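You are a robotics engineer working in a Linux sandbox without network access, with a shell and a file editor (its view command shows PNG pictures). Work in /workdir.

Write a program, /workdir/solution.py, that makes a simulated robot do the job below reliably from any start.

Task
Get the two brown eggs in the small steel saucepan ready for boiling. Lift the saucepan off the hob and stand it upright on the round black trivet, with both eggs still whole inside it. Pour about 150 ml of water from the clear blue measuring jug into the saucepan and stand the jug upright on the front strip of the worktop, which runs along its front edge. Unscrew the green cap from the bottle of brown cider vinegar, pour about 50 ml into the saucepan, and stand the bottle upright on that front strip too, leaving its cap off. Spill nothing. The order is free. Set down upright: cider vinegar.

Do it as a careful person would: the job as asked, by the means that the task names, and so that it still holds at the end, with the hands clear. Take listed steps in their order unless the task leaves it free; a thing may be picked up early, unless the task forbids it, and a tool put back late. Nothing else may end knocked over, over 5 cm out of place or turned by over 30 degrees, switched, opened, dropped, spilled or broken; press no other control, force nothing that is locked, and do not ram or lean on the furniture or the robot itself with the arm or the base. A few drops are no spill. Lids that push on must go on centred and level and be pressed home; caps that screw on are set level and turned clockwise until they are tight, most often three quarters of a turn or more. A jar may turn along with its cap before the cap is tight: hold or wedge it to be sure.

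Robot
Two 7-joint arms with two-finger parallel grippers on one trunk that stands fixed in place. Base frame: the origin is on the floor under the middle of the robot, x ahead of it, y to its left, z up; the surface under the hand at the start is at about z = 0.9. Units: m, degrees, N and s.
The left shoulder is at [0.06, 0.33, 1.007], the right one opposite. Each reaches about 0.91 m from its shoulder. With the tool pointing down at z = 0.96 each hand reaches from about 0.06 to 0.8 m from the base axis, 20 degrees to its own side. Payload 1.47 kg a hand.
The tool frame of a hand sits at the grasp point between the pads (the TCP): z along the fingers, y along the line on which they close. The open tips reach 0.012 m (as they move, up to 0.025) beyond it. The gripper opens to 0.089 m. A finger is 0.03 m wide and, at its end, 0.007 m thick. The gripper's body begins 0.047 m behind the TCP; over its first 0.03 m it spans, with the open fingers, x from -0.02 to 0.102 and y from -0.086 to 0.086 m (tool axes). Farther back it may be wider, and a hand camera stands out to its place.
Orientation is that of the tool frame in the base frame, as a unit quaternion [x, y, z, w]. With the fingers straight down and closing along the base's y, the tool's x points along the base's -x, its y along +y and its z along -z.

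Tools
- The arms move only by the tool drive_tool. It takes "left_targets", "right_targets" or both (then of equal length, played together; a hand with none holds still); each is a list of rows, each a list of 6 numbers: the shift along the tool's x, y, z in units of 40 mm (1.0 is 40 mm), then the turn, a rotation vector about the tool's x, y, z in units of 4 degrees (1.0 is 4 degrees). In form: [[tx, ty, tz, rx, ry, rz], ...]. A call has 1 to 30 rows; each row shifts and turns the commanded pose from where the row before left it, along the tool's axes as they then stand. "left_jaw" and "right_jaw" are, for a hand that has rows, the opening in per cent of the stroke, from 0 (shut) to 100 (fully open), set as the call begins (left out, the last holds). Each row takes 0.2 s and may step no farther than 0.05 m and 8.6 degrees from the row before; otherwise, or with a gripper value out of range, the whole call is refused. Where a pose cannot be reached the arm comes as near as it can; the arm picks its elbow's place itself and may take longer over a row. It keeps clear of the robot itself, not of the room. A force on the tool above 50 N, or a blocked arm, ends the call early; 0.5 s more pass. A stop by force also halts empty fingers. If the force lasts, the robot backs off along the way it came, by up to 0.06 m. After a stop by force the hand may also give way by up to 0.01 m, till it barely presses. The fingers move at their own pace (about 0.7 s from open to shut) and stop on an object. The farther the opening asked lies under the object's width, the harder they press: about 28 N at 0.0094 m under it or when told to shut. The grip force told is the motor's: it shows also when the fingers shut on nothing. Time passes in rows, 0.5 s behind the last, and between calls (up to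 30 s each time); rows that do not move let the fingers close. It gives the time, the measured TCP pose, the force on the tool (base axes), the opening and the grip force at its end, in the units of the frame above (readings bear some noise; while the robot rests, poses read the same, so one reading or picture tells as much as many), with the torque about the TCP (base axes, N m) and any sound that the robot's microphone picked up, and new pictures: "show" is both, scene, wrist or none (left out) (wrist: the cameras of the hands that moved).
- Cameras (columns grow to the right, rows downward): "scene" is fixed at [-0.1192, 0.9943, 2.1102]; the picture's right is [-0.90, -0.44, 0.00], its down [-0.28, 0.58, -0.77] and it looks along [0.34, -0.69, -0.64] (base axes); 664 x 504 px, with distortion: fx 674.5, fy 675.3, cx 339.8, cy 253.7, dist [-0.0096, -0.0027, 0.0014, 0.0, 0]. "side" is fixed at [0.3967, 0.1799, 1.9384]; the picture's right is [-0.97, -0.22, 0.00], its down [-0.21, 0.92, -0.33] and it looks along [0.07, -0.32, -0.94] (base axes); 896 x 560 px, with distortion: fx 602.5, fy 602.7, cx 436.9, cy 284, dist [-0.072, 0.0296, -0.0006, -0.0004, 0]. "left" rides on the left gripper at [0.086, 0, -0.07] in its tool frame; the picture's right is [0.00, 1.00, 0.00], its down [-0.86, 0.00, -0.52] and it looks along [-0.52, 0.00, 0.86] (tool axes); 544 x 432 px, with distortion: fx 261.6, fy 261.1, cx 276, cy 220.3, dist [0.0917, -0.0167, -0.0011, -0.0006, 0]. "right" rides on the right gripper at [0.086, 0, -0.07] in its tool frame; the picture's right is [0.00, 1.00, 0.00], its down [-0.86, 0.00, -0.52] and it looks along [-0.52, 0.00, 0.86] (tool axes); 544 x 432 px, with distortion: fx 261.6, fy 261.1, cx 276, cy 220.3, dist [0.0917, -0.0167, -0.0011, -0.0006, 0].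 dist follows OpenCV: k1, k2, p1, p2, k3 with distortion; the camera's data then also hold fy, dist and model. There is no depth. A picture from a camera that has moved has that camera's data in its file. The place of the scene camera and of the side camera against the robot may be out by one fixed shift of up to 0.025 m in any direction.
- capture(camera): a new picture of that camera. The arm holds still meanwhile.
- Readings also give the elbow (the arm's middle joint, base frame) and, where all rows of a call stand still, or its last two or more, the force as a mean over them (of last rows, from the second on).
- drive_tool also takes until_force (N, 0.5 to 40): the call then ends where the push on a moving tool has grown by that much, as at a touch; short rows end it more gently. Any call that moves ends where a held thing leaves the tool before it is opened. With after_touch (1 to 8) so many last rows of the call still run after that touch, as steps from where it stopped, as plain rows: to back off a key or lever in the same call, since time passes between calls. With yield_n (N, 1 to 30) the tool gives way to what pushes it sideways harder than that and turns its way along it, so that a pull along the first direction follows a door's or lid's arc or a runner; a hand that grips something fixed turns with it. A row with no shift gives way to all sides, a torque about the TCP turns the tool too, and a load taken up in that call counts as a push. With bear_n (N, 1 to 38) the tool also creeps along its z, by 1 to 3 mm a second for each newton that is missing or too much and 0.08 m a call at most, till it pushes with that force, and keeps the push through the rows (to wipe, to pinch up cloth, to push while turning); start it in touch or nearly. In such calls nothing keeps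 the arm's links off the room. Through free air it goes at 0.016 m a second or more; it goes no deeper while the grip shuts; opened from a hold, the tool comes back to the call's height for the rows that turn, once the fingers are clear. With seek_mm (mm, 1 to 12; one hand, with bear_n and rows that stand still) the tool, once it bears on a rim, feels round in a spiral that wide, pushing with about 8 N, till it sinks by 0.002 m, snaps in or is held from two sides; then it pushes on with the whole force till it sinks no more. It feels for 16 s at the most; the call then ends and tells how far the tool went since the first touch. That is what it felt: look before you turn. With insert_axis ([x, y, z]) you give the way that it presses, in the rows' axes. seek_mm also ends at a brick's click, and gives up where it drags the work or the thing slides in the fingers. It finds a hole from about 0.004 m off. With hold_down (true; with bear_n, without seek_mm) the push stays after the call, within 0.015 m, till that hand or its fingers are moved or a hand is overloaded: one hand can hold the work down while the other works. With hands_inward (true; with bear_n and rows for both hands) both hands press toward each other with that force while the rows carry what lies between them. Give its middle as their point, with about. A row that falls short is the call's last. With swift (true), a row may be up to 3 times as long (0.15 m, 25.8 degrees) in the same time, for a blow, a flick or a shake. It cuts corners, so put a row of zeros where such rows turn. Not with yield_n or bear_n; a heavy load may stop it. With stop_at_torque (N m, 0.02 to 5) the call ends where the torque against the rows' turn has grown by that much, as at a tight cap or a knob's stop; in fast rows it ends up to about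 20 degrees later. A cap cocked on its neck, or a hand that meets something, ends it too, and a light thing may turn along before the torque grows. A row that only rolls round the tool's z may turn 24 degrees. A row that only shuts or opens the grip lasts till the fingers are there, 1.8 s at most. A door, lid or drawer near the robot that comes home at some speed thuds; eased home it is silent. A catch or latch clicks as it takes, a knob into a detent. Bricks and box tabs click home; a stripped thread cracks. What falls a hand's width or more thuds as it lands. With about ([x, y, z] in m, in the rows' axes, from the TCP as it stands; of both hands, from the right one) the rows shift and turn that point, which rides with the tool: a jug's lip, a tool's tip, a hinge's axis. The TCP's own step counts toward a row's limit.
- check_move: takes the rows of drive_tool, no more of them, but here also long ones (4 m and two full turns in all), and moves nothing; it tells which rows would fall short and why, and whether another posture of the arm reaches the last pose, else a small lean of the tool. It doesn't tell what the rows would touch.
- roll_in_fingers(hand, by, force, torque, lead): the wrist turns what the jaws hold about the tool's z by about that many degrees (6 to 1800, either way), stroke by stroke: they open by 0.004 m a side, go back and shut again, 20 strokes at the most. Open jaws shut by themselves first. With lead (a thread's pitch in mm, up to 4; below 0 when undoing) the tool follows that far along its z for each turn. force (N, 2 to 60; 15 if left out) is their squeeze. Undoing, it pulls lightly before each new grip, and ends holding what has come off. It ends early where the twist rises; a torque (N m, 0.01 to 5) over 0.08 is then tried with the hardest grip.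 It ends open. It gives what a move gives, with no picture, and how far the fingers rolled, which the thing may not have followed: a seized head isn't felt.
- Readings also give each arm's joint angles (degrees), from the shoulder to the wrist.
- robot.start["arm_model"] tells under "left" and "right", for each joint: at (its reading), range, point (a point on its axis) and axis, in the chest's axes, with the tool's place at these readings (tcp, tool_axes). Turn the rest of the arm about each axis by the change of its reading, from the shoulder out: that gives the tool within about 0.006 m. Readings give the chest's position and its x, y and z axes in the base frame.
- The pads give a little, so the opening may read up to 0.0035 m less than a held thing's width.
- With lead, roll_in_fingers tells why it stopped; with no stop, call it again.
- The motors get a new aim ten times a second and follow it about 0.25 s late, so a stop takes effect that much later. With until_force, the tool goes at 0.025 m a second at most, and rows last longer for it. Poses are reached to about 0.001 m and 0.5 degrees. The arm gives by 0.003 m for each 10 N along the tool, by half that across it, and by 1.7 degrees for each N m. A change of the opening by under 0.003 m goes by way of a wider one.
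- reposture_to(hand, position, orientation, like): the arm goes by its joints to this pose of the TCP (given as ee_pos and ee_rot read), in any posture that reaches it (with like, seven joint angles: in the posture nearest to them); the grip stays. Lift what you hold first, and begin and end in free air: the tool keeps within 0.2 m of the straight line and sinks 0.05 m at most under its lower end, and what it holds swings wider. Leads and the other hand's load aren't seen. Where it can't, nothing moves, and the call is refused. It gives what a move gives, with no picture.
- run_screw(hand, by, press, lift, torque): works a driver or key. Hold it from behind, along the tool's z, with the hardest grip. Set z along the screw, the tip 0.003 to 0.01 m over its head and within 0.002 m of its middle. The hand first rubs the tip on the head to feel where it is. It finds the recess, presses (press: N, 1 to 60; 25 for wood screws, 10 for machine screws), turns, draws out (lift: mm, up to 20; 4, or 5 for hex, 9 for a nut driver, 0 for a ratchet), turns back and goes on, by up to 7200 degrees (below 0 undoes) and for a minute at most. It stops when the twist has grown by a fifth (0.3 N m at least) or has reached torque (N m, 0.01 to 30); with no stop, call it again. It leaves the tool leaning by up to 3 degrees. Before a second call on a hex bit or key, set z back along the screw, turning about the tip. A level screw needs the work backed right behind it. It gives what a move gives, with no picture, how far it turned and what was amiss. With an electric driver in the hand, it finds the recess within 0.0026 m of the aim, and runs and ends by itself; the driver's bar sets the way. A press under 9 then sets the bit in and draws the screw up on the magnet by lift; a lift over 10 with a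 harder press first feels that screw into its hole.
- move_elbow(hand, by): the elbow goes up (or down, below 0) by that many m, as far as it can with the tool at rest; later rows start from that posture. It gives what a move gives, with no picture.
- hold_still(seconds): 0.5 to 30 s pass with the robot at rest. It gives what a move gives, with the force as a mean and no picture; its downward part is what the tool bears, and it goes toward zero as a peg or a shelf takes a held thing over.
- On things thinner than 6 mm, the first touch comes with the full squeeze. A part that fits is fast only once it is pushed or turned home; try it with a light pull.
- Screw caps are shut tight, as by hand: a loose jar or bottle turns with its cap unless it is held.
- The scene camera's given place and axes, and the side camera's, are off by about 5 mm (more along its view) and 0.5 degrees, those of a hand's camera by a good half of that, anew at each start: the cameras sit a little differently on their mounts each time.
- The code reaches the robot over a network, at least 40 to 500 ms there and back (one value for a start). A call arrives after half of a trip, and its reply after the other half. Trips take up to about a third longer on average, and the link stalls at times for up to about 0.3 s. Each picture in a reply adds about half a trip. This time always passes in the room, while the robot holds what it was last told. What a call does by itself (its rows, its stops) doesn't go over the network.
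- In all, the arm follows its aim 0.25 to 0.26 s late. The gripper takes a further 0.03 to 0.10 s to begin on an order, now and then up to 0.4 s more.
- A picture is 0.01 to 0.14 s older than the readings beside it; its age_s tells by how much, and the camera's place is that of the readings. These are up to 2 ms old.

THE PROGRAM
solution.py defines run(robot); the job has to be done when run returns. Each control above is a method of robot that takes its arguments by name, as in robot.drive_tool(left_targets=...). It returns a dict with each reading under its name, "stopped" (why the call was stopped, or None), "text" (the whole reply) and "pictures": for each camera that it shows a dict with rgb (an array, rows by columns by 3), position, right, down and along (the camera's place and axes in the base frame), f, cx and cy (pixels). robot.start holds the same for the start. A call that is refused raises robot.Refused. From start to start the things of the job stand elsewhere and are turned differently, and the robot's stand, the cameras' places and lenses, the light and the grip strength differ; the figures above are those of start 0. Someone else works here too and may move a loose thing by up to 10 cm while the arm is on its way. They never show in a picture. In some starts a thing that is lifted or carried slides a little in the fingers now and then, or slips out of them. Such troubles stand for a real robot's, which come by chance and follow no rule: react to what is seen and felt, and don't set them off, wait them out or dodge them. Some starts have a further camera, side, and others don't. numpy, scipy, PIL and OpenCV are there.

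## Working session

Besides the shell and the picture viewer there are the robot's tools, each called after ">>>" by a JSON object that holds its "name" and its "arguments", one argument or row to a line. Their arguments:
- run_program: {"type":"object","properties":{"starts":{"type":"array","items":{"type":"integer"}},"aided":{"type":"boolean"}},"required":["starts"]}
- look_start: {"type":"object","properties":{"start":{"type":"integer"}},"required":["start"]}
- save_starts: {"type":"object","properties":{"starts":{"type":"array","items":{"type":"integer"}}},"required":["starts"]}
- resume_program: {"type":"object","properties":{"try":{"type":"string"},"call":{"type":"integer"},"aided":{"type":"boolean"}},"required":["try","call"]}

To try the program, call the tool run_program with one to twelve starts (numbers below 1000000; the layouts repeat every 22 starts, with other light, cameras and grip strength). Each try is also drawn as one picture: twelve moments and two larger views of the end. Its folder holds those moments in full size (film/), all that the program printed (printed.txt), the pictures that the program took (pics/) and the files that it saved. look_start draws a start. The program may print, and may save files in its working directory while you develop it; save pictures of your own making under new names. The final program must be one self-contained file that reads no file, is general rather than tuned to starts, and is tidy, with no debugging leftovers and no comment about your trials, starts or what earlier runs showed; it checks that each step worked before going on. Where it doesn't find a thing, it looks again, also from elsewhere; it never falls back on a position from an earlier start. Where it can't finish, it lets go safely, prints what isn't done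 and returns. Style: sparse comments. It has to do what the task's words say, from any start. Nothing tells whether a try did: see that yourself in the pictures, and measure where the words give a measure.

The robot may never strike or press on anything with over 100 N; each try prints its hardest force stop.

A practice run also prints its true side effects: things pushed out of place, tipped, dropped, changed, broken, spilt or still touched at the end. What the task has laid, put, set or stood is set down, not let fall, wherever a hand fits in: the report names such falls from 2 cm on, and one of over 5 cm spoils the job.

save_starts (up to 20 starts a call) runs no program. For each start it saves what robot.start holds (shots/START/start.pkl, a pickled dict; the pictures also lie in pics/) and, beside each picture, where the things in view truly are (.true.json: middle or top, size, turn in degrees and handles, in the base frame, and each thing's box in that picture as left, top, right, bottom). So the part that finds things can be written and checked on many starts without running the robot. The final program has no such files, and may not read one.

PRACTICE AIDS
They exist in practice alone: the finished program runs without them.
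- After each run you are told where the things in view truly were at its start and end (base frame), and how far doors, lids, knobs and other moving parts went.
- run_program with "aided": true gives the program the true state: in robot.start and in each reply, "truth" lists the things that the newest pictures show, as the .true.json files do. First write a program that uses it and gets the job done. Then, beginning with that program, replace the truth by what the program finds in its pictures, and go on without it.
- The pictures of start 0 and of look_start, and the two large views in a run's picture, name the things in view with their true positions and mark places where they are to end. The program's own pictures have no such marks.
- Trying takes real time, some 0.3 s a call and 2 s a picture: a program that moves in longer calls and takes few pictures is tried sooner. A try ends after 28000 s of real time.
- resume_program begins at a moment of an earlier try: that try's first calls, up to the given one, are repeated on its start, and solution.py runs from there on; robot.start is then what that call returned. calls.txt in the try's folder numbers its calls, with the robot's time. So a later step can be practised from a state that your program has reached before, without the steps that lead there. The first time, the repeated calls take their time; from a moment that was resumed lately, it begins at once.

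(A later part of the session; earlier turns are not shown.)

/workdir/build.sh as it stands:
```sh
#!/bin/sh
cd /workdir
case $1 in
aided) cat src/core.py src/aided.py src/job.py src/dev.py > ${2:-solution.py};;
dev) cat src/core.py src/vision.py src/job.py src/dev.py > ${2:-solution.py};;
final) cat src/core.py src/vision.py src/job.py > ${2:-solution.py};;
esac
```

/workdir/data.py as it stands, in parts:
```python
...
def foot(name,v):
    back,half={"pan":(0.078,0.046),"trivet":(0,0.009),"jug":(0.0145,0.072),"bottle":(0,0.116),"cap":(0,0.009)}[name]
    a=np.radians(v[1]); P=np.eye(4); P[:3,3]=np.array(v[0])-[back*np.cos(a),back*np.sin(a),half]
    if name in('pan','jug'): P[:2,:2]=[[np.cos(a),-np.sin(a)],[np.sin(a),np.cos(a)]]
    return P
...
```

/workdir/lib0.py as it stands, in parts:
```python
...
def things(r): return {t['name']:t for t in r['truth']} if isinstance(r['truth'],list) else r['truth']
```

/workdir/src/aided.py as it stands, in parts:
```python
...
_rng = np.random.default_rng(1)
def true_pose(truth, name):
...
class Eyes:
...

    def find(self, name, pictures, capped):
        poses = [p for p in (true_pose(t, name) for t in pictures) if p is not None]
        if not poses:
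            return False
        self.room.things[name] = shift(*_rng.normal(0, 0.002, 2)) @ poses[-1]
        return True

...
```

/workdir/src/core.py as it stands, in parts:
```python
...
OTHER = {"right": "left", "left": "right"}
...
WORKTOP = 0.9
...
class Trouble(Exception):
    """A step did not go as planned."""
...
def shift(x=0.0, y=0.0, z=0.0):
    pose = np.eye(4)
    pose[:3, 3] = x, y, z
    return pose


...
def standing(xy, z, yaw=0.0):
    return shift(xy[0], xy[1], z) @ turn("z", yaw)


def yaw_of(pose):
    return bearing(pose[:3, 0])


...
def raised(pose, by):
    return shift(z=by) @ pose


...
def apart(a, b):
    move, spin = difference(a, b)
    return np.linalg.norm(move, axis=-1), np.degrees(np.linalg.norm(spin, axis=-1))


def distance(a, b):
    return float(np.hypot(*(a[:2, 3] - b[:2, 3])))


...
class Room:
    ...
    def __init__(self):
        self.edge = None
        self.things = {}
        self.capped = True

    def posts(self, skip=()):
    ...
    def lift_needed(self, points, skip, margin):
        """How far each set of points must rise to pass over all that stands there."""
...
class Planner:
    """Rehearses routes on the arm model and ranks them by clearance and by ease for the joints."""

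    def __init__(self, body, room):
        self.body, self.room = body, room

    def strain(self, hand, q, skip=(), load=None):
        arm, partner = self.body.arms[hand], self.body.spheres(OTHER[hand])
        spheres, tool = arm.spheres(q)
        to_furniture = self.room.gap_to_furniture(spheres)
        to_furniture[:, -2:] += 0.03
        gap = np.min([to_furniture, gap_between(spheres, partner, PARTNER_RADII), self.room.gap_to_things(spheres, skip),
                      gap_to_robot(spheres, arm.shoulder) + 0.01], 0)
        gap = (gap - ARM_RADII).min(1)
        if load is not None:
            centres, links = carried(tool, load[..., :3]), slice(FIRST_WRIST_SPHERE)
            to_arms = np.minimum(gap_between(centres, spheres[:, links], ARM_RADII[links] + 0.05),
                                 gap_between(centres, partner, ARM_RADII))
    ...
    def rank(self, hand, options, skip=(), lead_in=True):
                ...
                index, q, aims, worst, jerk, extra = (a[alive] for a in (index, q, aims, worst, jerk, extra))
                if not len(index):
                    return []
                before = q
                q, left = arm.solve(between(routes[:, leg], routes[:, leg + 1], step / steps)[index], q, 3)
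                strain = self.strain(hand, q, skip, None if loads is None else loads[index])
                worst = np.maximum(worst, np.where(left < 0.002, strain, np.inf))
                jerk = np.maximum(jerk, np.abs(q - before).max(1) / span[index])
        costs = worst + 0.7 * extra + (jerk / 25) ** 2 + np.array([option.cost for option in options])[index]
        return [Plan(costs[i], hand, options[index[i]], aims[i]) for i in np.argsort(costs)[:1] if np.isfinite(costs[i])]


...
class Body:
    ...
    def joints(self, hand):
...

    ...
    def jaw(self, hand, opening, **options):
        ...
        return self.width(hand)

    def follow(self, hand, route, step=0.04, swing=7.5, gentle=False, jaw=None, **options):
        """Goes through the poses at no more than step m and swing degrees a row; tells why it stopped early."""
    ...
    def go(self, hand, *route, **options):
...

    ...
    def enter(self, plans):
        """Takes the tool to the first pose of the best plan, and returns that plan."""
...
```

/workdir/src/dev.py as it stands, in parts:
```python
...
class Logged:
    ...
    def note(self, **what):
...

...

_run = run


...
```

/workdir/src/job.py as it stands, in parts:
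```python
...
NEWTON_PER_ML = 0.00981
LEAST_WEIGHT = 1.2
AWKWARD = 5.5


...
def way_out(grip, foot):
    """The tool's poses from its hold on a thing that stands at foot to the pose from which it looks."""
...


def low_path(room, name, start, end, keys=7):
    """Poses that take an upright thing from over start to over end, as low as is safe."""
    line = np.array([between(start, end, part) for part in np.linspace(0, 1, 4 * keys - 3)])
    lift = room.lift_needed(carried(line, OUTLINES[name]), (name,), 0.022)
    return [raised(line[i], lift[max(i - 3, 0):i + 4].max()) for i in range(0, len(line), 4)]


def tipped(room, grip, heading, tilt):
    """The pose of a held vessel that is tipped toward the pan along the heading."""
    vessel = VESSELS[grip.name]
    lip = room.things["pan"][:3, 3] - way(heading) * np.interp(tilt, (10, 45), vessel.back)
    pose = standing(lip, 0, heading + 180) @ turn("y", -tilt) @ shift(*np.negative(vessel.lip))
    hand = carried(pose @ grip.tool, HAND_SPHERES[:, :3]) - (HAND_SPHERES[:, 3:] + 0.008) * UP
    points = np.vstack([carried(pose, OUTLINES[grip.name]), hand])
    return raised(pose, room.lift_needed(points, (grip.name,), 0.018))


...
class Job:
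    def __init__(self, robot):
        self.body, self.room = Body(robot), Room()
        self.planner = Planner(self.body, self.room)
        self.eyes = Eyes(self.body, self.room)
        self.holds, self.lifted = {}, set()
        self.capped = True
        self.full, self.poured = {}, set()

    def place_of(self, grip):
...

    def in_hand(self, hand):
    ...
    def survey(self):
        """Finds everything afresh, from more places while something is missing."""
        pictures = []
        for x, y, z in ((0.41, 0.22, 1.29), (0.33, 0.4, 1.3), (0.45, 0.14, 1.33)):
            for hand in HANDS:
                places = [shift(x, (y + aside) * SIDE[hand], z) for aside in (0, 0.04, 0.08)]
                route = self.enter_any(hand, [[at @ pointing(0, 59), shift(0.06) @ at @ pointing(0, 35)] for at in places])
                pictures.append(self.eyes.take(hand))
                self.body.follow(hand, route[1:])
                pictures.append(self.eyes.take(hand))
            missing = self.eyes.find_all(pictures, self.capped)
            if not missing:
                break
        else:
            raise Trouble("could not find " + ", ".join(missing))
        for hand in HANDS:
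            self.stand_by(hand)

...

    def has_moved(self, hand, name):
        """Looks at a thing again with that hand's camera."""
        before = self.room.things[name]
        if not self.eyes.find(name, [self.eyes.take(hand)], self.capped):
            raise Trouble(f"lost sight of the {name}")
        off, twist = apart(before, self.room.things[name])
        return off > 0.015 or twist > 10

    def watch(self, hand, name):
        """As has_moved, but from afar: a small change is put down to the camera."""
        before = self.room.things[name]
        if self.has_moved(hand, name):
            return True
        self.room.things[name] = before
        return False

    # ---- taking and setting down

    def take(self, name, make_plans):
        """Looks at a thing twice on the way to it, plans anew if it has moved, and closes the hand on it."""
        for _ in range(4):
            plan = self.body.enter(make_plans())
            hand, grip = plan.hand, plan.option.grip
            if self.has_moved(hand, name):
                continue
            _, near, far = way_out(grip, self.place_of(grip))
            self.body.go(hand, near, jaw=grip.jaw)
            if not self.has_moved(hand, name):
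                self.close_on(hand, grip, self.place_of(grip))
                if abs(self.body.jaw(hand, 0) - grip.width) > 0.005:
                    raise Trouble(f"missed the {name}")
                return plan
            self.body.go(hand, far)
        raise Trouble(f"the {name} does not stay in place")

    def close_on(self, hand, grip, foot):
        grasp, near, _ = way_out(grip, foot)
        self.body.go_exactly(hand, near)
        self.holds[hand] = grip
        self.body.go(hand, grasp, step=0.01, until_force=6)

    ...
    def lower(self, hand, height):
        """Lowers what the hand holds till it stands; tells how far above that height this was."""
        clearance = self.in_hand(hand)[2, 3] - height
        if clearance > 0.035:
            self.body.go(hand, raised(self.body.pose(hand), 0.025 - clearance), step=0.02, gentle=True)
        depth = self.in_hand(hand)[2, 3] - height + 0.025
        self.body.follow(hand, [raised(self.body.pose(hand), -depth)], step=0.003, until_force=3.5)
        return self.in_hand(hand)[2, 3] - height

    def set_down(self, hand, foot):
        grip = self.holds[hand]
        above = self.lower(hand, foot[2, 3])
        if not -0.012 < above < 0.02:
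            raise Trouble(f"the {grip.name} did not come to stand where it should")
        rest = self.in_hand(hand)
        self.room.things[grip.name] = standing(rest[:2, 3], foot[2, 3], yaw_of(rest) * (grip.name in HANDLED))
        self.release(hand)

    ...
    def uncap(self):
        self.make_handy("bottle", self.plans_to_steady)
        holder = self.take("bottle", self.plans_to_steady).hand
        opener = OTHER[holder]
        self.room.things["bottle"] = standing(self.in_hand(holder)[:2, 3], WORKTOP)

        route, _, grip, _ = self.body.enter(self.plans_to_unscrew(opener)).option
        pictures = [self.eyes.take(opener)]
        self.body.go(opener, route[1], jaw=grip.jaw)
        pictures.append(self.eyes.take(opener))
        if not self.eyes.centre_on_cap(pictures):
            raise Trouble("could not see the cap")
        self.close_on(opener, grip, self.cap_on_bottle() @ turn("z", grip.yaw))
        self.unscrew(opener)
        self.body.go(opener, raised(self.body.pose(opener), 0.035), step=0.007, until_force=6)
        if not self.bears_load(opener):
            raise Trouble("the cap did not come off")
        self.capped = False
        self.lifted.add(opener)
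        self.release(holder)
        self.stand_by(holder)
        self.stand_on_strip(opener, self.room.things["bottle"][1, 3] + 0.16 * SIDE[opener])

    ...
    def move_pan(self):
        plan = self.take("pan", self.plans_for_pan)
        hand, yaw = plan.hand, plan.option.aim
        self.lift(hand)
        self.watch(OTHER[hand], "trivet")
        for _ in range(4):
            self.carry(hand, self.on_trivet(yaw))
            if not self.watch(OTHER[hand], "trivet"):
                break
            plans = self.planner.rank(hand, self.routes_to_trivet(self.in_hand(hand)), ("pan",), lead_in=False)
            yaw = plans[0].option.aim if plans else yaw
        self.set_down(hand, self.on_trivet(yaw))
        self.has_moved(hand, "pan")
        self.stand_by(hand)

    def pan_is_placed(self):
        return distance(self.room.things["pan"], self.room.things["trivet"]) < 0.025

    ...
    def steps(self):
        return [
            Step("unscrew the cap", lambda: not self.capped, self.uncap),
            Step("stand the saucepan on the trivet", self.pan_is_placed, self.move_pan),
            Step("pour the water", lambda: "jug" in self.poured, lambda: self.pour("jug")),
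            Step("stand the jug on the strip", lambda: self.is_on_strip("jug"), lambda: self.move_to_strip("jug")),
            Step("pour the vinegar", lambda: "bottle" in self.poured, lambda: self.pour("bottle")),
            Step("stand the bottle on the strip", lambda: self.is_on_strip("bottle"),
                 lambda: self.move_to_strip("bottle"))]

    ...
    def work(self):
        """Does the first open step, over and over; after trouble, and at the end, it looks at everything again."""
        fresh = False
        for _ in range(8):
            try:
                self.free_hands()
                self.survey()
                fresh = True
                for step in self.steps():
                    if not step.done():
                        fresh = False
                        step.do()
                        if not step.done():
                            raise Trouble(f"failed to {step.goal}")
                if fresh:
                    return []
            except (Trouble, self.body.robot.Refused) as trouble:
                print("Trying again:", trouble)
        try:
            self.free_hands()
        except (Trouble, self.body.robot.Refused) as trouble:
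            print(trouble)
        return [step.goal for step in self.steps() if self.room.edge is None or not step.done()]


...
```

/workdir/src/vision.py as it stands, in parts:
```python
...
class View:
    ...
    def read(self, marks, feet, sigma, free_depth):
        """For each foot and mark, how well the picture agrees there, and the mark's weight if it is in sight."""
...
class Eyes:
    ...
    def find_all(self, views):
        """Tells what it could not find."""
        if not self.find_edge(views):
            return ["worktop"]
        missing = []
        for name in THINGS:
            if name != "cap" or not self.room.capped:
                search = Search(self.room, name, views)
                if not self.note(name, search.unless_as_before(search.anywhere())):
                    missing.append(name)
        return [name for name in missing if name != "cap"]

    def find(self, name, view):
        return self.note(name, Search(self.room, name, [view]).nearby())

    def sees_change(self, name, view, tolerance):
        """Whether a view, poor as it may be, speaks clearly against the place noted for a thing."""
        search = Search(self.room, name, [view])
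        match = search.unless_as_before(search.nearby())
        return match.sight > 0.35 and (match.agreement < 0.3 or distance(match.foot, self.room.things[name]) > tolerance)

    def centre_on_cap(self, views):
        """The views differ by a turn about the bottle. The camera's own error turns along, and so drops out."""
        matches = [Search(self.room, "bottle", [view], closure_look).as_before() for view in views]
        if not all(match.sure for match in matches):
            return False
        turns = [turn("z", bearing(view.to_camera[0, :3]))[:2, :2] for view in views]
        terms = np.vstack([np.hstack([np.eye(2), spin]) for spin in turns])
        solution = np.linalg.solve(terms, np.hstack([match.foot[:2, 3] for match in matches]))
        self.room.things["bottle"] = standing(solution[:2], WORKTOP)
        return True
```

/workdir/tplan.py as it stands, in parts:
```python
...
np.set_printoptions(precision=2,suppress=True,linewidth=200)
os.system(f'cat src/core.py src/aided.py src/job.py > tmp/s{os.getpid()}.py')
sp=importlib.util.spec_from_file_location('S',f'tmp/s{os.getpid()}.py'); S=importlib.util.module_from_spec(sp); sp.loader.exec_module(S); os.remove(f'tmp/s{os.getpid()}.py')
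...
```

```bash
cd /workdir && python - <<'EOF'
j=open('src/job.py').read()
def rep(a,b,n=1):
    global j
    assert j.count(a)>=1,a
    if n==1: assert j.count(a)==1,(a,j.count(a))
    j=j.replace(a,b)
rep('''        self.capped = True
        self.full''','''        self.full''')
rep('self.eyes.find_all(pictures, self.capped)','self.eyes.find_all(views)')
rep('''        pictures = []
        for x, y, z in''','''        views = []
        for x, y, z in''')
rep('''                pictures.append(self.eyes.take(hand))
                self.body.follow(hand, route[1:])
                pictures.append(self.eyes.take(hand))
''','''                views.append(self.eyes.take(hand))
                self.body.follow(hand, route[1:])
                views.append(self.eyes.take(hand))
''')
a=j.index('    def has_moved'); b=j.index('    # ---- taking and setting down')
j=j[:a]+'''    def locate(self, name, view):
        if not self.eyes.find(name, view):
            raise Trouble(f"lost sight of the {name}")

    def has_moved(self, hand, name):
        """Finds a thing anew with the hand that looks straight at it."""
        before = self.room.things[name]
        self.locate(name, self.eyes.take(hand))
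        off, twist = apart(before, self.room.things[name])
        return off > 0.015 or twist > 10

    def watch(self, holder, name):
        """Tells whether the idle hand sees that a thing has moved, and if so notes its new place."""
        self.room.things[self.holds[holder].name] = self.in_hand(holder)
        view = self.eyes.take(OTHER[holder])
        moved = self.eyes.sees_change(name, view, 0.02)
        if moved:
            self.locate(name, view)
        return moved

'''+j[b:]
a=j.index('    def take(self, name, make_plans)'); b=j.index('    def close_on')
j=j[:a]+'''    def take(self, name, make_plans):
        """Looks at a thing twice on the way to it, plans anew if it has moved, and closes the hand on it."""
        tolerance = 0.01
        for _ in range(5):
            plan = self.body.enter(make_plans())
            hand, grip = plan.hand, plan.option.grip
            if self.has_moved(hand, name):
                continue
            _, near, far = way_out(grip, self.place_of(grip))
            self.body.go(hand, near, jaw=grip.jaw)
            if tolerance > 0.02 or not self.eyes.sees_change(name, self.eyes.take(hand), tolerance):
                self.close_on(hand, grip, self.place_of(grip))
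                if abs(self.body.jaw(hand, 0) - grip.width) > 0.005:
                    raise Trouble(f"missed the {name}")
                return plan
            tolerance += 0.008
            self.body.go(hand, far)
        raise Trouble(f"the {name} does not stay in place")

'''+j[b:]
rep('(name,), 0.022)','(name,), CARRY_MARGIN)')
rep('''    return raised(pose, room.lift_needed(points, (grip.name,), 0.018))''','''    return raised(pose, room.lift_needed(points, (grip.name,), np.interp(tilt, (20, 55), (CARRY_MARGIN, 0.018))))''')
rep('''LEAST_WEIGHT = 1.2
''','''LEAST_WEIGHT = 1.2
CARRY_MARGIN = 0.03
''')
rep('''        if clearance > 0.035:
            self.body.go(hand, raised(self.body.pose(hand), 0.025 - clearance), step=0.02, gentle=True)''','''        if clearance > CARRY_MARGIN + 0.015:
            self.body.go(hand, raised(self.body.pose(hand), CARRY_MARGIN + 0.005 - clearance), step=0.02, gentle=True)''')
rep('-0.012 < above < 0.02','-0.012 < above < CARRY_MARGIN')
rep('''        pictures = [self.eyes.take(opener)]
        self.body.go(opener, route[1], jaw=grip.jaw)
        pictures.append(self.eyes.take(opener))
        if not self.eyes.centre_on_cap(pictures):''','''        first_view = self.eyes.take(opener)
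        self.body.go(opener, route[1], jaw=grip.jaw)
        if not self.eyes.centre_on_cap([first_view, self.eyes.take(opener)]):''')
rep('self.capped = False','self.room.capped = False')
rep('not self.capped','not self.room.capped')
rep('self.watch(OTHER[hand], ','self.watch(hand, ',2)
rep('self.room.things["trivet"]) < 0.025','self.room.things["trivet"]) < 0.03')
rep('''                print("Trying again:", trouble)
''','''                print("Trying again:", trouble)
                self.planner.whim += 1
''')
open('src/job.py','w').write(j)
j=open('src/core.py').read()
rep('''    """Rehearses routes on the arm model and ranks them by clearance and by ease for the joints."""

    def __init__(self, body, room):
        self.body, self.room = body, room
''','''    """Rehearses routes on the arm model and ranks them by clearance and by ease for the joints.

    Whim adds chance to the ranking, so that a plan that has failed is not simply repeated.
    """

    def __init__(self, body, room):
        self.body, self.room = body, room
        self.whim, self.dice = 0, np.random.default_rng(0)
''')
rep('''        costs = worst + 0.7 * extra + (jerk / 25) ** 2 + np.array([option.cost for option in options])[index]
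''','''        own = np.array([option.cost for option in options]) + min(self.whim, 3) * self.dice.uniform(0, 0.6, len(options))
        costs = worst + 0.7 * extra + (jerk / 25) ** 2 + own[index]
''')
open('src/core.py','w').write(j)
j=open('src/aided.py').read()
a=j.index('    def find(')
j=j[:a]+'''    def find(self, name, view):
        pose = true_pose(view, name)
        if pose is not None:
            self.room.things[name] = shift(*_rng.normal(0, 0.002, 2)) @ pose
        return pose is not None

    def sees_change(self, name, view, tolerance):
        pose = true_pose(view, name)
        return pose is not None and distance(pose, self.room.things[name]) > tolerance

    def centre_on_cap(self, pictures):
        pose = true_pose(pictures[-1], "cap")
        self.room.things["bottle"] = standing(pose[:2, 3] + _rng.normal(0, 0.001, 2), WORKTOP)
        return True

    def find_all(self, pictures):
        for truth in pictures:
            for t in truth:
                if t["name"] == "front worktop strip":
                    self.room.edge = t["top"][0] - 0.13
        missing = [n for n in ("trivet", "pan", "jug", "bottle") if not any([self.find(n, p) for p in pictures])]
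        return [m for m in missing if m not in self.room.things] + ["edge"] * (self.room.edge is None)
'''
open('src/aided.py','w').write(j)
j=open('src/dev.py').read()
rep('''_run = run
''','''_note = Eyes.note


def _noted(self, name, match):
    self.body.robot.note(found=name, sure=bool(match.sure), at=match.foot[:3, 3], yaw=round(yaw_of(match.foot), 1), agree=round(match.agreement, 2), sight=round(match.sight, 2), edge=self.room.edge)
    return _note(self, name, match)


Eyes.note = _noted
_sees = Eyes.sees_change


def _seen(self, name, view, tolerance):
    change = _sees(self, name, view, tolerance)
    self.body.robot.note(checked=name, change=bool(change))
    return change


Eyes.sees_change = _seen
_run = run
''')
open('src/dev.py','w').write(j)
EOF
cat par.sh; cat lg.py; cat pourlog.py; export OMP_NUM_THREADS=1 OPENBLAS_NUM_THREADS=1; time ./par.sh tplan.py 0 6 7 11 2>&1 | tail -30 | cut -c1-400
```

```text
#!/bin/sh
# par.sh script args... : split args over two processes
export OMP_NUM_THREADS=1 OPENBLAS_NUM_THREADS=1
s=$1; shift; a=""; b=""; i=0
for x in "$@"; do if [ $((i%2)) = 0 ]; then a="$a $x"; else b="$b $x"; fi; i=$((i+1)); done
python3 $s $a > tmp/a.txt 2>&1 &
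python3 $s $b > tmp/b.txt 2>&1; wait; cat tmp/a.txt tmp/b.txt
import json,sys,glob,numpy as np
def load(run): return [json.loads(l) for l in open(glob.glob(f'runs/*{run}')[-1]+'/log.jsonl')]
SH={'small saucepan':'pan','trivet':'triv','measuring jug':'jug','cider vinegar bottle':'bot','lid':'cap'}
def line(e):
    if 'note' in e: return f"{e['n']} NOTE {str(e['note'])[:330]}"
    r=e['reply']; a=e['args']; h=a.get('hand') or a.get('camera') or ('left' if 'left_targets' in a else 'right' if 'right_targets' in a else None)
    s=f"{e['n']} t{r.get('time',0):.0f} r{e['real']} {e['call'][:5]} {'>'.join(e['stack'][-4:])} {h or ''}"
    if e['call']=='hold_still': s+=f" {a['seconds']}s Fz {r['left_mean force'][2]} {r['right_mean force'][2]}"
    elif h in('left','right') and h+'_ee_pos' in r and e['call']!='capture': s+=f" {np.round(r[h+'_ee_pos'],3)} q{[int(x) for x in r[h+'_joint angles']]} w{r[h+'_grip_width']:.3f} F{r[h+'_wrist_force']}"
    if r.get('stopped'): s+=' STOP '+r['stopped'][:110]
    return s
if __name__=='__main__':
    L=load(sys.argv[1]); a,b=(int(sys.argv[2]),int(sys.argv[3])) if len(sys.argv)>3 else (0,9999); pat=sys.argv[4] if len(sys.argv)>4 else ''
    last={}
    for e in L:
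        ch=''
        for k,v in e.get('truth',{}).items():
            if k in SH:
                if k in last and (np.abs(np.subtract(v[0],last[k][0])).max()>.002 or abs(v[1]-last[k][1])>2 or v[2]!=last[k][2]): ch+=f' {SH[k]}{v}'
                last[k]=v
        s=line(e)+ch
        if a<=e['n']<=b and pat in s: print(s)
import sys,numpy as np
from lg import load
from scipy.spatial.transform import Rotation as R
for run in sys.argv[1:]:
    L=[e for e in load(run) if 'reply' in e]; print('==',run,end=''); acc=[]; 
    def flush():
        global acc
        if acc: s=sum(a for a,b in acc); print(f' {sum(a*b for a,b in acc)/s:.3f}({s})',end='')
        acc=[]
    for e in L:
        r=e['reply']; st=e['stack']
        if 'lift' in st and e['call']=='drive_tool':
            flush(); h='left' if 'left_targets' in e['args'] else 'right'; up=R.from_quat(r[h+'_ee_rot']).inv().apply([0,0,1])
            if 'pour' in st: print('\n  ',h,'w',r[h+'_grip_width'],end='')
        elif 'tip' in st and e['call']=='drive_tool':
            flush(); t=np.degrees(np.arccos(R.from_quat(r[h+'_ee_rot']).apply(up)[2])); print(f' | {t:.2f}:',end='')
        elif e['call']=='hold_still' and 'weigh' in st and 'bears_load' not in st: acc.append((e['args']['seconds'],-r[h+'_mean force'][2]))
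    flush(); print()
0  ok sim 779 cpu 51 r:bottle h97 >None c0.6 | l:cap h-20 >None c1.6 | r:pan h5 >165 c1.9 | r:jug80 h66 >135 c1.9 | l:bottle h-106 >300 c4.3 []
7  ok sim 782 cpu 49 r:bottle h86 >None c0.9 | l:cap h-70 >None c1.7 | l:pan h4 >195 c1.1 | r:jug80 h48 >120 c2.3 | l:bottle h-61 >300 c4.3 []
6  ok sim 783 cpu 47 r:bottle h39 >None c1.8 | l:cap h-70 >None c1.7 | l:pan h5 >195 c1.6 | r:jug80 h-69 >120 c1.7 | l:bottle h-70 >300 c4.3 []
11  ok sim 783 cpu 52 r:bottle h75 >None c1.4 | l:cap h-70 >None c2.2 | r:pan h4 >180 c1.9 | r:jug80 h-71 >120 c1.6 | l:bottle h-82 >300 c4.6 []
real	1m41.075s
user	3m16.079s
sys	0m1.713s
```

```bash
cd /workdir && ./build.sh dev && python -c "import ast;ast.parse(open('solution.py').read())"
```

```text
(no output)
```

>>> {"name": "run_program", "arguments": {
  "starts": [204,205,209,208,211,212,214,216],
  "aided": true
}}

```text
start 204: the program ran to its end; ended at 1122 s after 204 calls; force stops 0; side effects: none; picture: runs/008_start204/film.png
truly, at the start (base frame, m): small saucepan middle [0.789, 0.056, 0.996], turned -175.0 degrees; trivet middle [0.487, 0.043, 0.909], turned -179.0 degrees; measuring jug middle [0.462, -0.164, 0.972], turned -164.0 degrees; front worktop strip top [0.435, 0.1, 0.9], turned -90.0 degrees; cider vinegar bottle middle [0.476, 0.259, 1.016], turned 42.0 degrees; lid middle [0.476, 0.259, 1.127], turned 42.0 degrees; back left burner knob middle [0.619, 0.197, 0.916], turned to 0.0 degrees (shut 0.0, open 150.0); front left burner knob middle [0.619, 0.131, 0.916], turned to 0.0 degrees (shut 0.0, open 150.0)
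truly, at the end (base frame, m): small saucepan middle [0.419, 0.014, 0.964], turned -166.0 degrees; trivet middle [0.487, 0.043, 0.909], turned -179.0 degrees; measuring jug middle [0.441, -0.253, 0.972], turned -57.0 degrees; front worktop strip top [0.435, 0.1, 0.9], turned -90.0 degrees; cider vinegar bottle middle [0.432, 0.277, 1.016], turned 37.0 degrees; lid middle [0.432, 0.482, 0.909], turned -88.0 degrees
truly, parts that move: back left burner knob turns from 0 (shut) to 150 (open) degrees: 0 at the start, 0 to 0 on the way, 0 at the end; front left burner knob turns from 0 (shut) to 150 (open) degrees: 0 at the start, 0 to 0 on the way, 0 at the end; back right burner knob turns from 0 (shut) to 150 (open) degrees: 0 at the start, 0 to 0 on the way, 0 at the end; middle burner knob turns from 0 (shut) to 150 (open) degrees: 0 at the start, 0 to 0 on the way, 0 at the end; front right burner knob turns from 0 (shut) to 150 (open) degrees: 0 at the start, 0 to 0 on the way, 0 at the end
Trying again: the bottle did not come up
The eggs are ready for boiling.

start 205: the program ran to its end; ended at 1074 s after 190 calls; force stops 0; side effects: none; picture: runs/008_start205/film.png
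truly, at the start (base frame, m): small saucepan middle [0.789, 0.105, 0.996], turned -176.0 degrees; trivet middle [0.476, 0.106, 0.909], turned 168.0 degrees; measuring jug middle [0.455, -0.171, 0.972], turned -47.0 degrees; front worktop strip top [0.435, 0.15, 0.9], turned -90.0 degrees; cider vinegar bottle middle [0.503, 0.324, 1.016], turned 123.0 degrees; lid middle [0.503, 0.324, 1.127], turned 123.0 degrees
truly, at the end (base frame, m): small saucepan middle [0.407, 0.08, 0.964], turned -164.0 degrees; trivet middle [0.476, 0.106, 0.909], turned 168.0 degrees; measuring jug middle [0.444, -0.213, 0.972], turned -59.0 degrees; front worktop strip top [0.435, 0.15, 0.9], turned -90.0 degrees; cider vinegar bottle middle [0.435, 0.32, 1.016], turned 107.0 degrees; lid middle [0.437, 0.477, 0.909], turned 128.0 degrees
truly, parts that move: cooker hood high fan button slides from 0 (shut) to 2 (open) mm: -0 at the start, -0 to -0 on the way, -0 at the end; cooker hood low fan button slides from 0 (shut) to 2 (open) mm: -0 at the start, -0 to -0 on the way, -0 at the end; back left burner knob turns from 0 (shut) to 150 (open) degrees: 0 at the start, 0 to 0 on the way, 0 at the end; front left burner knob turns from 0 (shut) to 150 (open) degrees: 0 at the start, 0 to 0 on the way, 0 at the end; middle burner knob turns from 0 (shut) to 150 (open) degrees: 0 at the start, 0 to 0 on the way, 0 at the end; front right burner knob turns from 0 (shut) to 150 (open) degrees: 0 at the start, 0 to 0 on the way, 0 at the end; back right burner knob turns from 0 (shut) to 150 (open) degrees: 0 at the start, 0 to 0 on the way, 0 at the end; cooker hood light button slides from 0 (shut) to 2 (open) mm: -0 at the start, -0 to -0 on the way, -0 at the end
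The eggs are ready for boiling.

start 209: the program ran to its end; ended at 788 s after 160 calls; force stops 0; side effects: none; picture: runs/008_start209/film.png
truly, at the start (base frame, m): small saucepan middle [0.839, -0.094, 0.996], turned -175.0 degrees; trivet middle [0.439, -0.045, 0.909], turned 153.0 degrees; measuring jug middle [0.523, -0.295, 0.972], turned -166.0 degrees; front worktop strip top [0.485, -0.05, 0.9], turned -90.0 degrees; cider vinegar bottle middle [0.533, 0.138, 1.016], turned 22.0 degrees; lid middle [0.533, 0.138, 1.127], turned 22.0 degrees; front right burner knob middle [0.669, -0.151, 0.916], turned to 0.0 degrees (shut 0.0, open 150.0); middle burner knob middle [0.669, -0.085, 0.916], turned to 0.0 degrees (shut 0.0, open 150.0)
truly, at the end (base frame, m): small saucepan middle [0.363, -0.037, 0.964], turned 178.0 degrees; trivet middle [0.439, -0.045, 0.909], turned 153.0 degrees; measuring jug middle [0.492, -0.333, 0.972], turned -61.0 degrees; front worktop strip top [0.485, -0.05, 0.9], turned -90.0 degrees; cider vinegar bottle middle [0.485, 0.163, 1.016], turned 8.0 degrees; lid middle [0.484, 0.321, 0.909], turned -92.0 degrees
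truly, parts that move: front right burner knob turns from 0 (shut) to 150 (open) degrees: 0 at the start, 0 to 0 on the way, 0 at the end; middle burner knob turns from 0 (shut) to 150 (open) degrees: 0 at the start, 0 to 0 on the way, 0 at the end; back right burner knob turns from 0 (shut) to 150 (open) degrees: 0 at the start, 0 to 0 on the way, 0 at the end; back left burner knob turns from 0 (shut) to 150 (open) degrees: 0 at the start, 0 to 0 on the way, 0 at the end; front left burner knob turns from 0 (shut) to 150 (open) degrees: 0 at the start, 0 to 0 on the way, 0 at the end; top wide unit pan drawer slides from 0 (shut) to 660 (open) mm: 0 at the start, 0 to 0 on the way, 0 at the end
The eggs are ready for boiling.

start 208: the program ran to its end; ended at 735 s after 159 calls; force stops 0; side effects: none; picture: runs/008_start208/film.png
truly, at the start (base frame, m): small saucepan middle [0.789, -0.045, 0.996], turned -176.0 degrees; trivet middle [0.412, -0.073, 0.909], turned -71.0 degrees; measuring jug middle [0.493, -0.306, 0.972], turned -158.0 degrees; front worktop strip top [0.435, 0.0, 0.9], turned -90.0 degrees; cider vinegar bottle middle [0.461, 0.155, 1.016], turned 65.0 degrees; lid middle [0.461, 0.155, 1.127], turned 65.0 degrees; back left burner knob middle [0.619, 0.097, 0.916], turned to 0.0 degrees (shut 0.0, open 150.0); front left burner knob middle [0.619, 0.031, 0.916], turned to 0.0 degrees (shut 0.0, open 150.0); middle burner knob middle [0.619, -0.035, 0.916], turned to 0.0 degrees (shut 0.0, open 150.0)
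truly, at the end (base frame, m): small saucepan middle [0.342, -0.049, 0.964], turned 165.0 degrees; trivet middle [0.412, -0.073, 0.909], turned -71.0 degrees; measuring jug middle [0.446, -0.372, 0.972], turned -57.0 degrees; front worktop strip top [0.435, 0.0, 0.9], turned -90.0 degrees; cider vinegar bottle middle [0.438, 0.165, 1.016], turned 54.0 degrees; lid middle [0.436, 0.361, 0.909], turned 94.0 degrees
truly, parts that move: back left burner knob turns from 0 (shut) to 150 (open) degrees: 0 at the start, 0 to 0 on the way, 0 at the end; front left burner knob turns from 0 (shut) to 150 (open) degrees: 0 at the start, 0 to 0 on the way, 0 at the end; middle burner knob turns from 0 (shut) to 150 (open) degrees: 0 at the start, 0 to 0 on the way, 0 at the end; back right burner knob turns from 0 (shut) to 150 (open) degrees: 0 at the start, 0 to 0 on the way, 0 at the end; front right burner knob turns from 0 (shut) to 150 (open) degrees: 0 at the start, 0 to 0 on the way, 0 at the end; cooker hood light button slides from 0 (shut) to 2 (open) mm: -0 at the start, -0 to -0 on the way, -0 at the end; cooker hood low fan button slides from 0 (shut) to 2 (open) mm: -0 at the start, -0 to -0 on the way, -0 at the end; cooker hood high fan button slides from 0 (shut) to 2 (open) mm: -0 at the start, -0 to -0 on the way, -0 at the end
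The eggs are ready for boiling.

start 211: the program ran to its end; ended at 811 s after 163 calls; force stops 0; side effects: none; picture: runs/008_start211/film.png
truly, at the start (base frame, m): small saucepan middle [0.739, 0.105, 0.996], turned -176.0 degrees; trivet middle [0.353, 0.156, 0.909], turned 65.0 degrees; measuring jug middle [0.401, -0.168, 0.972], turned 10.0 degrees; front worktop strip top [0.385, 0.15, 0.9], turned -90.0 degrees; cider vinegar bottle middle [0.452, 0.332, 1.016], turned -102.0 degrees; lid middle [0.452, 0.332, 1.127], turned -102.0 degrees; back right burner knob middle [0.569, -0.017, 0.916], turned to 0.0 degrees (shut 0.0, open 150.0); front right burner knob middle [0.569, 0.049, 0.916], turned to 0.0 degrees (shut 0.0, open 150.0); middle burner knob middle [0.569, 0.115, 0.916], turned to 0.0 degrees (shut 0.0, open 150.0); medium burner cap middle [0.7, -0.091, 0.935], turned -90.0 degrees; front left burner knob middle [0.569, 0.181, 0.916], turned to 0.0 degrees (shut 0.0, open 150.0); medium burner crown middle [0.7, -0.091, 0.926], turned -90.0 degrees; back left burner knob middle [0.569, 0.247, 0.916], turned to 0.0 degrees (shut 0.0, open 150.0)
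truly, at the end (base frame, m): small saucepan middle [0.291, 0.113, 0.964], turned -151.0 degrees; trivet middle [0.353, 0.156, 0.909], turned 65.0 degrees; measuring jug middle [0.394, -0.21, 0.972], turned -42.0 degrees; front worktop strip top [0.385, 0.15, 0.9], turned -90.0 degrees; cider vinegar bottle middle [0.383, -0.395, 1.016], turned -135.0 degrees; lid middle [0.382, 0.519, 0.909], turned 97.0 degrees
truly, parts that move: back right burner knob turns from 0 (shut) to 150 (open) degrees: 0 at the start, 0 to 0 on the way, 0 at the end; front right burner knob turns from 0 (shut) to 150 (open) degrees: 0 at the start, 0 to 0 on the way, 0 at the end; middle burner knob turns from 0 (shut) to 150 (open) degrees: 0 at the start, 0 to 0 on the way, 0 at the end; front left burner knob turns from 0 (shut) to 150 (open) degrees: 0 at the start, 0 to 0 on the way, 0 at the end; back left burner knob turns from 0 (shut) to 150 (open) degrees: 0 at the start, 0 to 0 on the way, 0 at the end; cooker hood low fan button slides from 0 (shut) to 2 (open) mm: -0 at the start, -0 to -0 on the way, -0 at the end; cooker hood light button slides from 0 (shut) to 2 (open) mm: -0 at the start, -0 to -0 on the way, -0 at the end; top wide unit pan drawer slides from 0 (shut) to 660 (open) mm: 0 at the start, 0 to 0 on the way, 0 at the end
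The eggs are ready for boiling.

start 212: the program ran to its end; ended at 805 s after 165 calls; force stops 0; side effects: none; picture: runs/008_start212/film.png
truly, at the start (base frame, m): small saucepan middle [0.689, -0.145, 0.996], turned -176.0 degrees; trivet middle [0.285, -0.149, 0.909], turned 100.0 degrees; measuring jug middle [0.374, -0.445, 0.972], turned -113.0 degrees; front worktop strip top [0.335, -0.1, 0.9], turned -90.0 degrees; cider vinegar bottle middle [0.357, 0.062, 1.016], turned 34.0 degrees; lid middle [0.357, 0.062, 1.127], turned 34.0 degrees; back left burner knob middle [0.519, -0.003, 0.916], turned to 0.0 degrees (shut 0.0, open 150.0); front left burner knob middle [0.519, -0.069, 0.916], turned to 0.0 degrees (shut 0.0, open 150.0); middle burner knob middle [0.519, -0.135, 0.916], turned to 0.0 degrees (shut 0.0, open 150.0)
truly, at the end (base frame, m): small saucepan middle [0.227, -0.111, 0.964], turned 151.0 degrees; trivet middle [0.285, -0.149, 0.909], turned 100.0 degrees; measuring jug middle [0.344, -0.453, 0.972], turned -61.0 degrees; front worktop strip top [0.335, -0.1, 0.9], turned -90.0 degrees; cider vinegar bottle middle [0.337, 0.081, 1.016], turned 19.0 degrees; lid middle [0.337, 0.283, 0.909], turned 89.0 degrees; striped tea towel middle [0.616, 0.33, 0.911]; back left burner knob middle [0.519, -0.003, 0.916], turned to 0.0 degrees (shut 0.0, open 150.0)
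truly, parts that move: back left burner knob turns from 0 (shut) to 150 (open) degrees: 0 at the start, 0 to 0 on the way, 0 at the end; front left burner knob turns from 0 (shut) to 150 (open) degrees: 0 at the start, 0 to 0 on the way, 0 at the end; middle burner knob turns from 0 (shut) to 150 (open) degrees: 0 at the start, 0 to 0 on the way, 0 at the end; front right burner knob turns from 0 (shut) to 150 (open) degrees: 0 at the start, 0 to 0 on the way, 0 at the end; back right burner knob turns from 0 (shut) to 150 (open) degrees: 0 at the start, 0 to 0 on the way, 0 at the end
The eggs are ready for boiling.

start 214: the program ran to its end; ended at 846 s after 183 calls; force stops 0; side effects: none; picture: runs/008_start214/film.png
truly, at the start (base frame, m): small saucepan middle [0.839, 0.105, 0.996], turned -176.0 degrees; trivet middle [0.438, 0.147, 0.909], turned 95.0 degrees; measuring jug middle [0.538, -0.133, 0.972], turned -11.0 degrees; front worktop strip top [0.485, 0.15, 0.9], turned -90.0 degrees; cider vinegar bottle middle [0.552, 0.317, 1.016], turned -46.0 degrees; lid middle [0.552, 0.317, 1.127], turned -46.0 degrees
truly, at the end (base frame, m): small saucepan middle [0.367, 0.126, 0.964], turned -164.0 degrees; trivet middle [0.438, 0.147, 0.909], turned 95.0 degrees; measuring jug middle [0.5, -0.118, 0.972], turned 0.0 degrees; front worktop strip top [0.485, 0.15, 0.9], turned -90.0 degrees; cider vinegar bottle middle [0.483, 0.365, 1.016], turned -76.0 degrees; lid middle [0.483, 0.481, 0.909], turned -64.0 degrees
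truly, parts that move: back left burner knob turns from 0 (shut) to 150 (open) degrees: 0 at the start, 0 to 0 on the way, 0 at the end; front left burner knob turns from 0 (shut) to 150 (open) degrees: 0 at the start, 0 to 0 on the way, 0 at the end; middle burner knob turns from 0 (shut) to 150 (open) degrees: 0 at the start, 0 to 0 on the way, 0 at the end; front right burner knob turns from 0 (shut) to 150 (open) degrees: 0 at the start, 0 to 0 on the way, 0 at the end; back right burner knob turns from 0 (shut) to 150 (open) degrees: 0 at the start, 0 to 0 on the way, 0 at the end; cooker hood light button slides from 0 (shut) to 2 (open) mm: -0 at the start, -0 to -0 on the way, -0 at the end
Trying again: could not find bottle
The eggs are ready for boiling.

start 216: the program ran to its end; ended at 824 s after 170 calls; force stops 0; side effects: none; picture: runs/008_start216/film.png
truly, at the start (base frame, m): small saucepan middle [0.839, 0.105, 0.996], turned -176.0 degrees; trivet middle [0.452, 0.062, 0.909], turned 133.0 degrees; measuring jug middle [0.51, -0.195, 0.972], turned -90.0 degrees; front worktop strip top [0.485, 0.15, 0.9], turned -90.0 degrees; cider vinegar bottle middle [0.497, 0.315, 1.016], turned 15.0 degrees; lid middle [0.497, 0.315, 1.127], turned 15.0 degrees
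truly, at the end (base frame, m): small saucepan middle [0.381, 0.044, 0.964], turned -165.0 degrees; trivet middle [0.452, 0.062, 0.909], turned 133.0 degrees; measuring jug middle [0.492, -0.214, 0.972], turned -59.0 degrees; front worktop strip top [0.485, 0.15, 0.9], turned -90.0 degrees; cider vinegar bottle middle [0.484, 0.316, 1.016], turned 2.0 degrees; lid middle [0.485, 0.518, 0.909], turned 166.0 degrees
truly, parts that move: back left burner knob turns from 0 (shut) to 150 (open) degrees: 0 at the start, 0 to 0 on the way, 0 at the end; front left burner knob turns from 0 (shut) to 150 (open) degrees: 0 at the start, 0 to 0 on the way, 0 at the end; middle burner knob turns from 0 (shut) to 150 (open) degrees: 0 at the start, 0 to 0 on the way, 0 at the end; front right burner knob turns from 0 (shut) to 150 (open) degrees: 0 at the start, 0 to 0 on the way, 0 at the end; back right burner knob turns from 0 (shut) to 150 (open) degrees: 0 at the start, 0 to 0 on the way, 0 at the end
The eggs are ready for boiling.
```

```bash
cd /workdir; cp solution.py tmp/sol_008.py; export OMP_NUM_THREADS=1; S="start204 start205 start209 start208 start211 start212 start214 start216"; python pourlog.py $S | cut -c1-330; python dist.py $S | sed "s/'[0-9]* STOP _run_code>uncap>unscrew it has come off its thread and is still held',\?//; s/_run_code>//g" | cut -c1-900
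```

```text
== start204
   right w 0.0499 4.025(60) | 54.17: 4.010(4) | 61.90: 3.990(4) | 70.16: 2.809(19) | 71.69: 2.674(49) | 72.18: 2.602(49) | 73.17: 2.443(49) | 0.23:
   left w 0.0639
   left w 0.0653 7.383(90) | 72.86: 7.307(19) | 74.39: 7.350(4) | 76.08: 7.330(4) | 77.90: 7.350(4) | 79.40: 7.338(19) | 81.38: 7.075(79) | 81.81: 7.030(79) | 82.50: 6.866(79) | 0.41:
== start205
   right w 0.0501 4.160(2) | 49.28: 4.040(2) | 0.24:
   left w 0.0642 7.270(2) | 68.84: 7.190(2) | 0.46:
== start209
   right w 0.0502 4.100(2) | 49.71: 3.980(2) | 0.43:
   left w 0.065 7.320(2) | 68.80: 7.390(2) | 0.37:
== start208
   right w 0.05 4.020(60) | 53.92: 4.050(4) | 61.81: 3.970(4) | 69.50: 2.869(19) | 71.68: 2.564(49) | 0.03:
   left w 0.0632 7.373(90) | 72.59: 7.370(4) | 74.20: 7.330(4) | 75.96: 7.300(4) | 77.49: 7.310(4) | 79.03: 7.260(4) | 80.69: 7.390(4) | 82.33: 6.892(79) | 0.19:
== start211
   right w 0.0502 4.055(60) | 52.84: 3.960(4) | 60.88: 3.997(19) | 68.99: 3.002(19) | 71.96: 2.661(49) | 72.55: 2.523(49) | 0.42:
   right w 0.063 7.357(90) | 73.00: 7.320(4) | 74.38: 7.380(4) | 76.56: 7.400(4) | 78.55: 7.470(4) | 80.60: 7.320(4) | 82.38: 6.870(79) | 0.83:
== start212
   right w 0.05 3.975(60) | 53.85: 3.990(4) | 61.93: 4.030(4) | 69.74: 2.830(19) | 72.09: 2.547(49) | 0.19:
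   left w 0.0653 7.363(90) | 72.51: 7.420(4) | 74.67: 7.470(4) | 76.71: 7.340(4) | 78.51: 7.450(4) | 80.37: 7.153(19) | 81.47: 7.084(19) | 82.42: 6.758(79) | 0.42:
== start214
   right w 0.05 4.065(60) | 53.70: 4.080(4) | 61.47: 3.990(4) | 69.42: 3.058(19) | 72.51: 2.628(49) | 0.36:
   left w 0.0631 7.357(90) | 72.79: 7.310(4) | 74.58: 7.400(4) | 76.20: 7.358(19) | 78.61: 7.350(4) | 80.02: 7.380(4) | 82.28: 6.904(79) | 0.32:
== start216
   right w 0.05 4.025(60) | 53.75: 3.990(4) | 61.42: 4.160(4) | 69.61: 2.879(19) | 71.67: 2.592(49) | 0.09:
   left w 0.065 7.367(90) | 72.60: 7.380(4) | 74.45: 7.490(4) | 76.86: 7.370(4) | 78.52: 7.310(4) | 80.16: 7.253(19) | 81.80: 6.960(79) | 82.23: 6.801(79) | 0.51:
start204 real 4608 []
start205 real 848 [ '78 slide jug [0.001 0.001 0.004] tilt 0 pour>_carry_look', '119 slide bot [-0.004  0.     0.   ] tilt 1 pour>stand_on_strip>_carry_look']
start209 real 835 [ '57 slide pan [-0.001  0.     0.006] tilt 1 move_pan>_carry_look', '80 slide jug [0.    0.001 0.013] tilt 1 pour>_carry_look']
start208 real 3438 []
start211 real 3529 []
start212 real 3930 [ '58 slide pan [-0.002 -0.001  0.005] tilt 4 watch>take>picture']
start214 real 3792 []
start216 real 3730 []
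```

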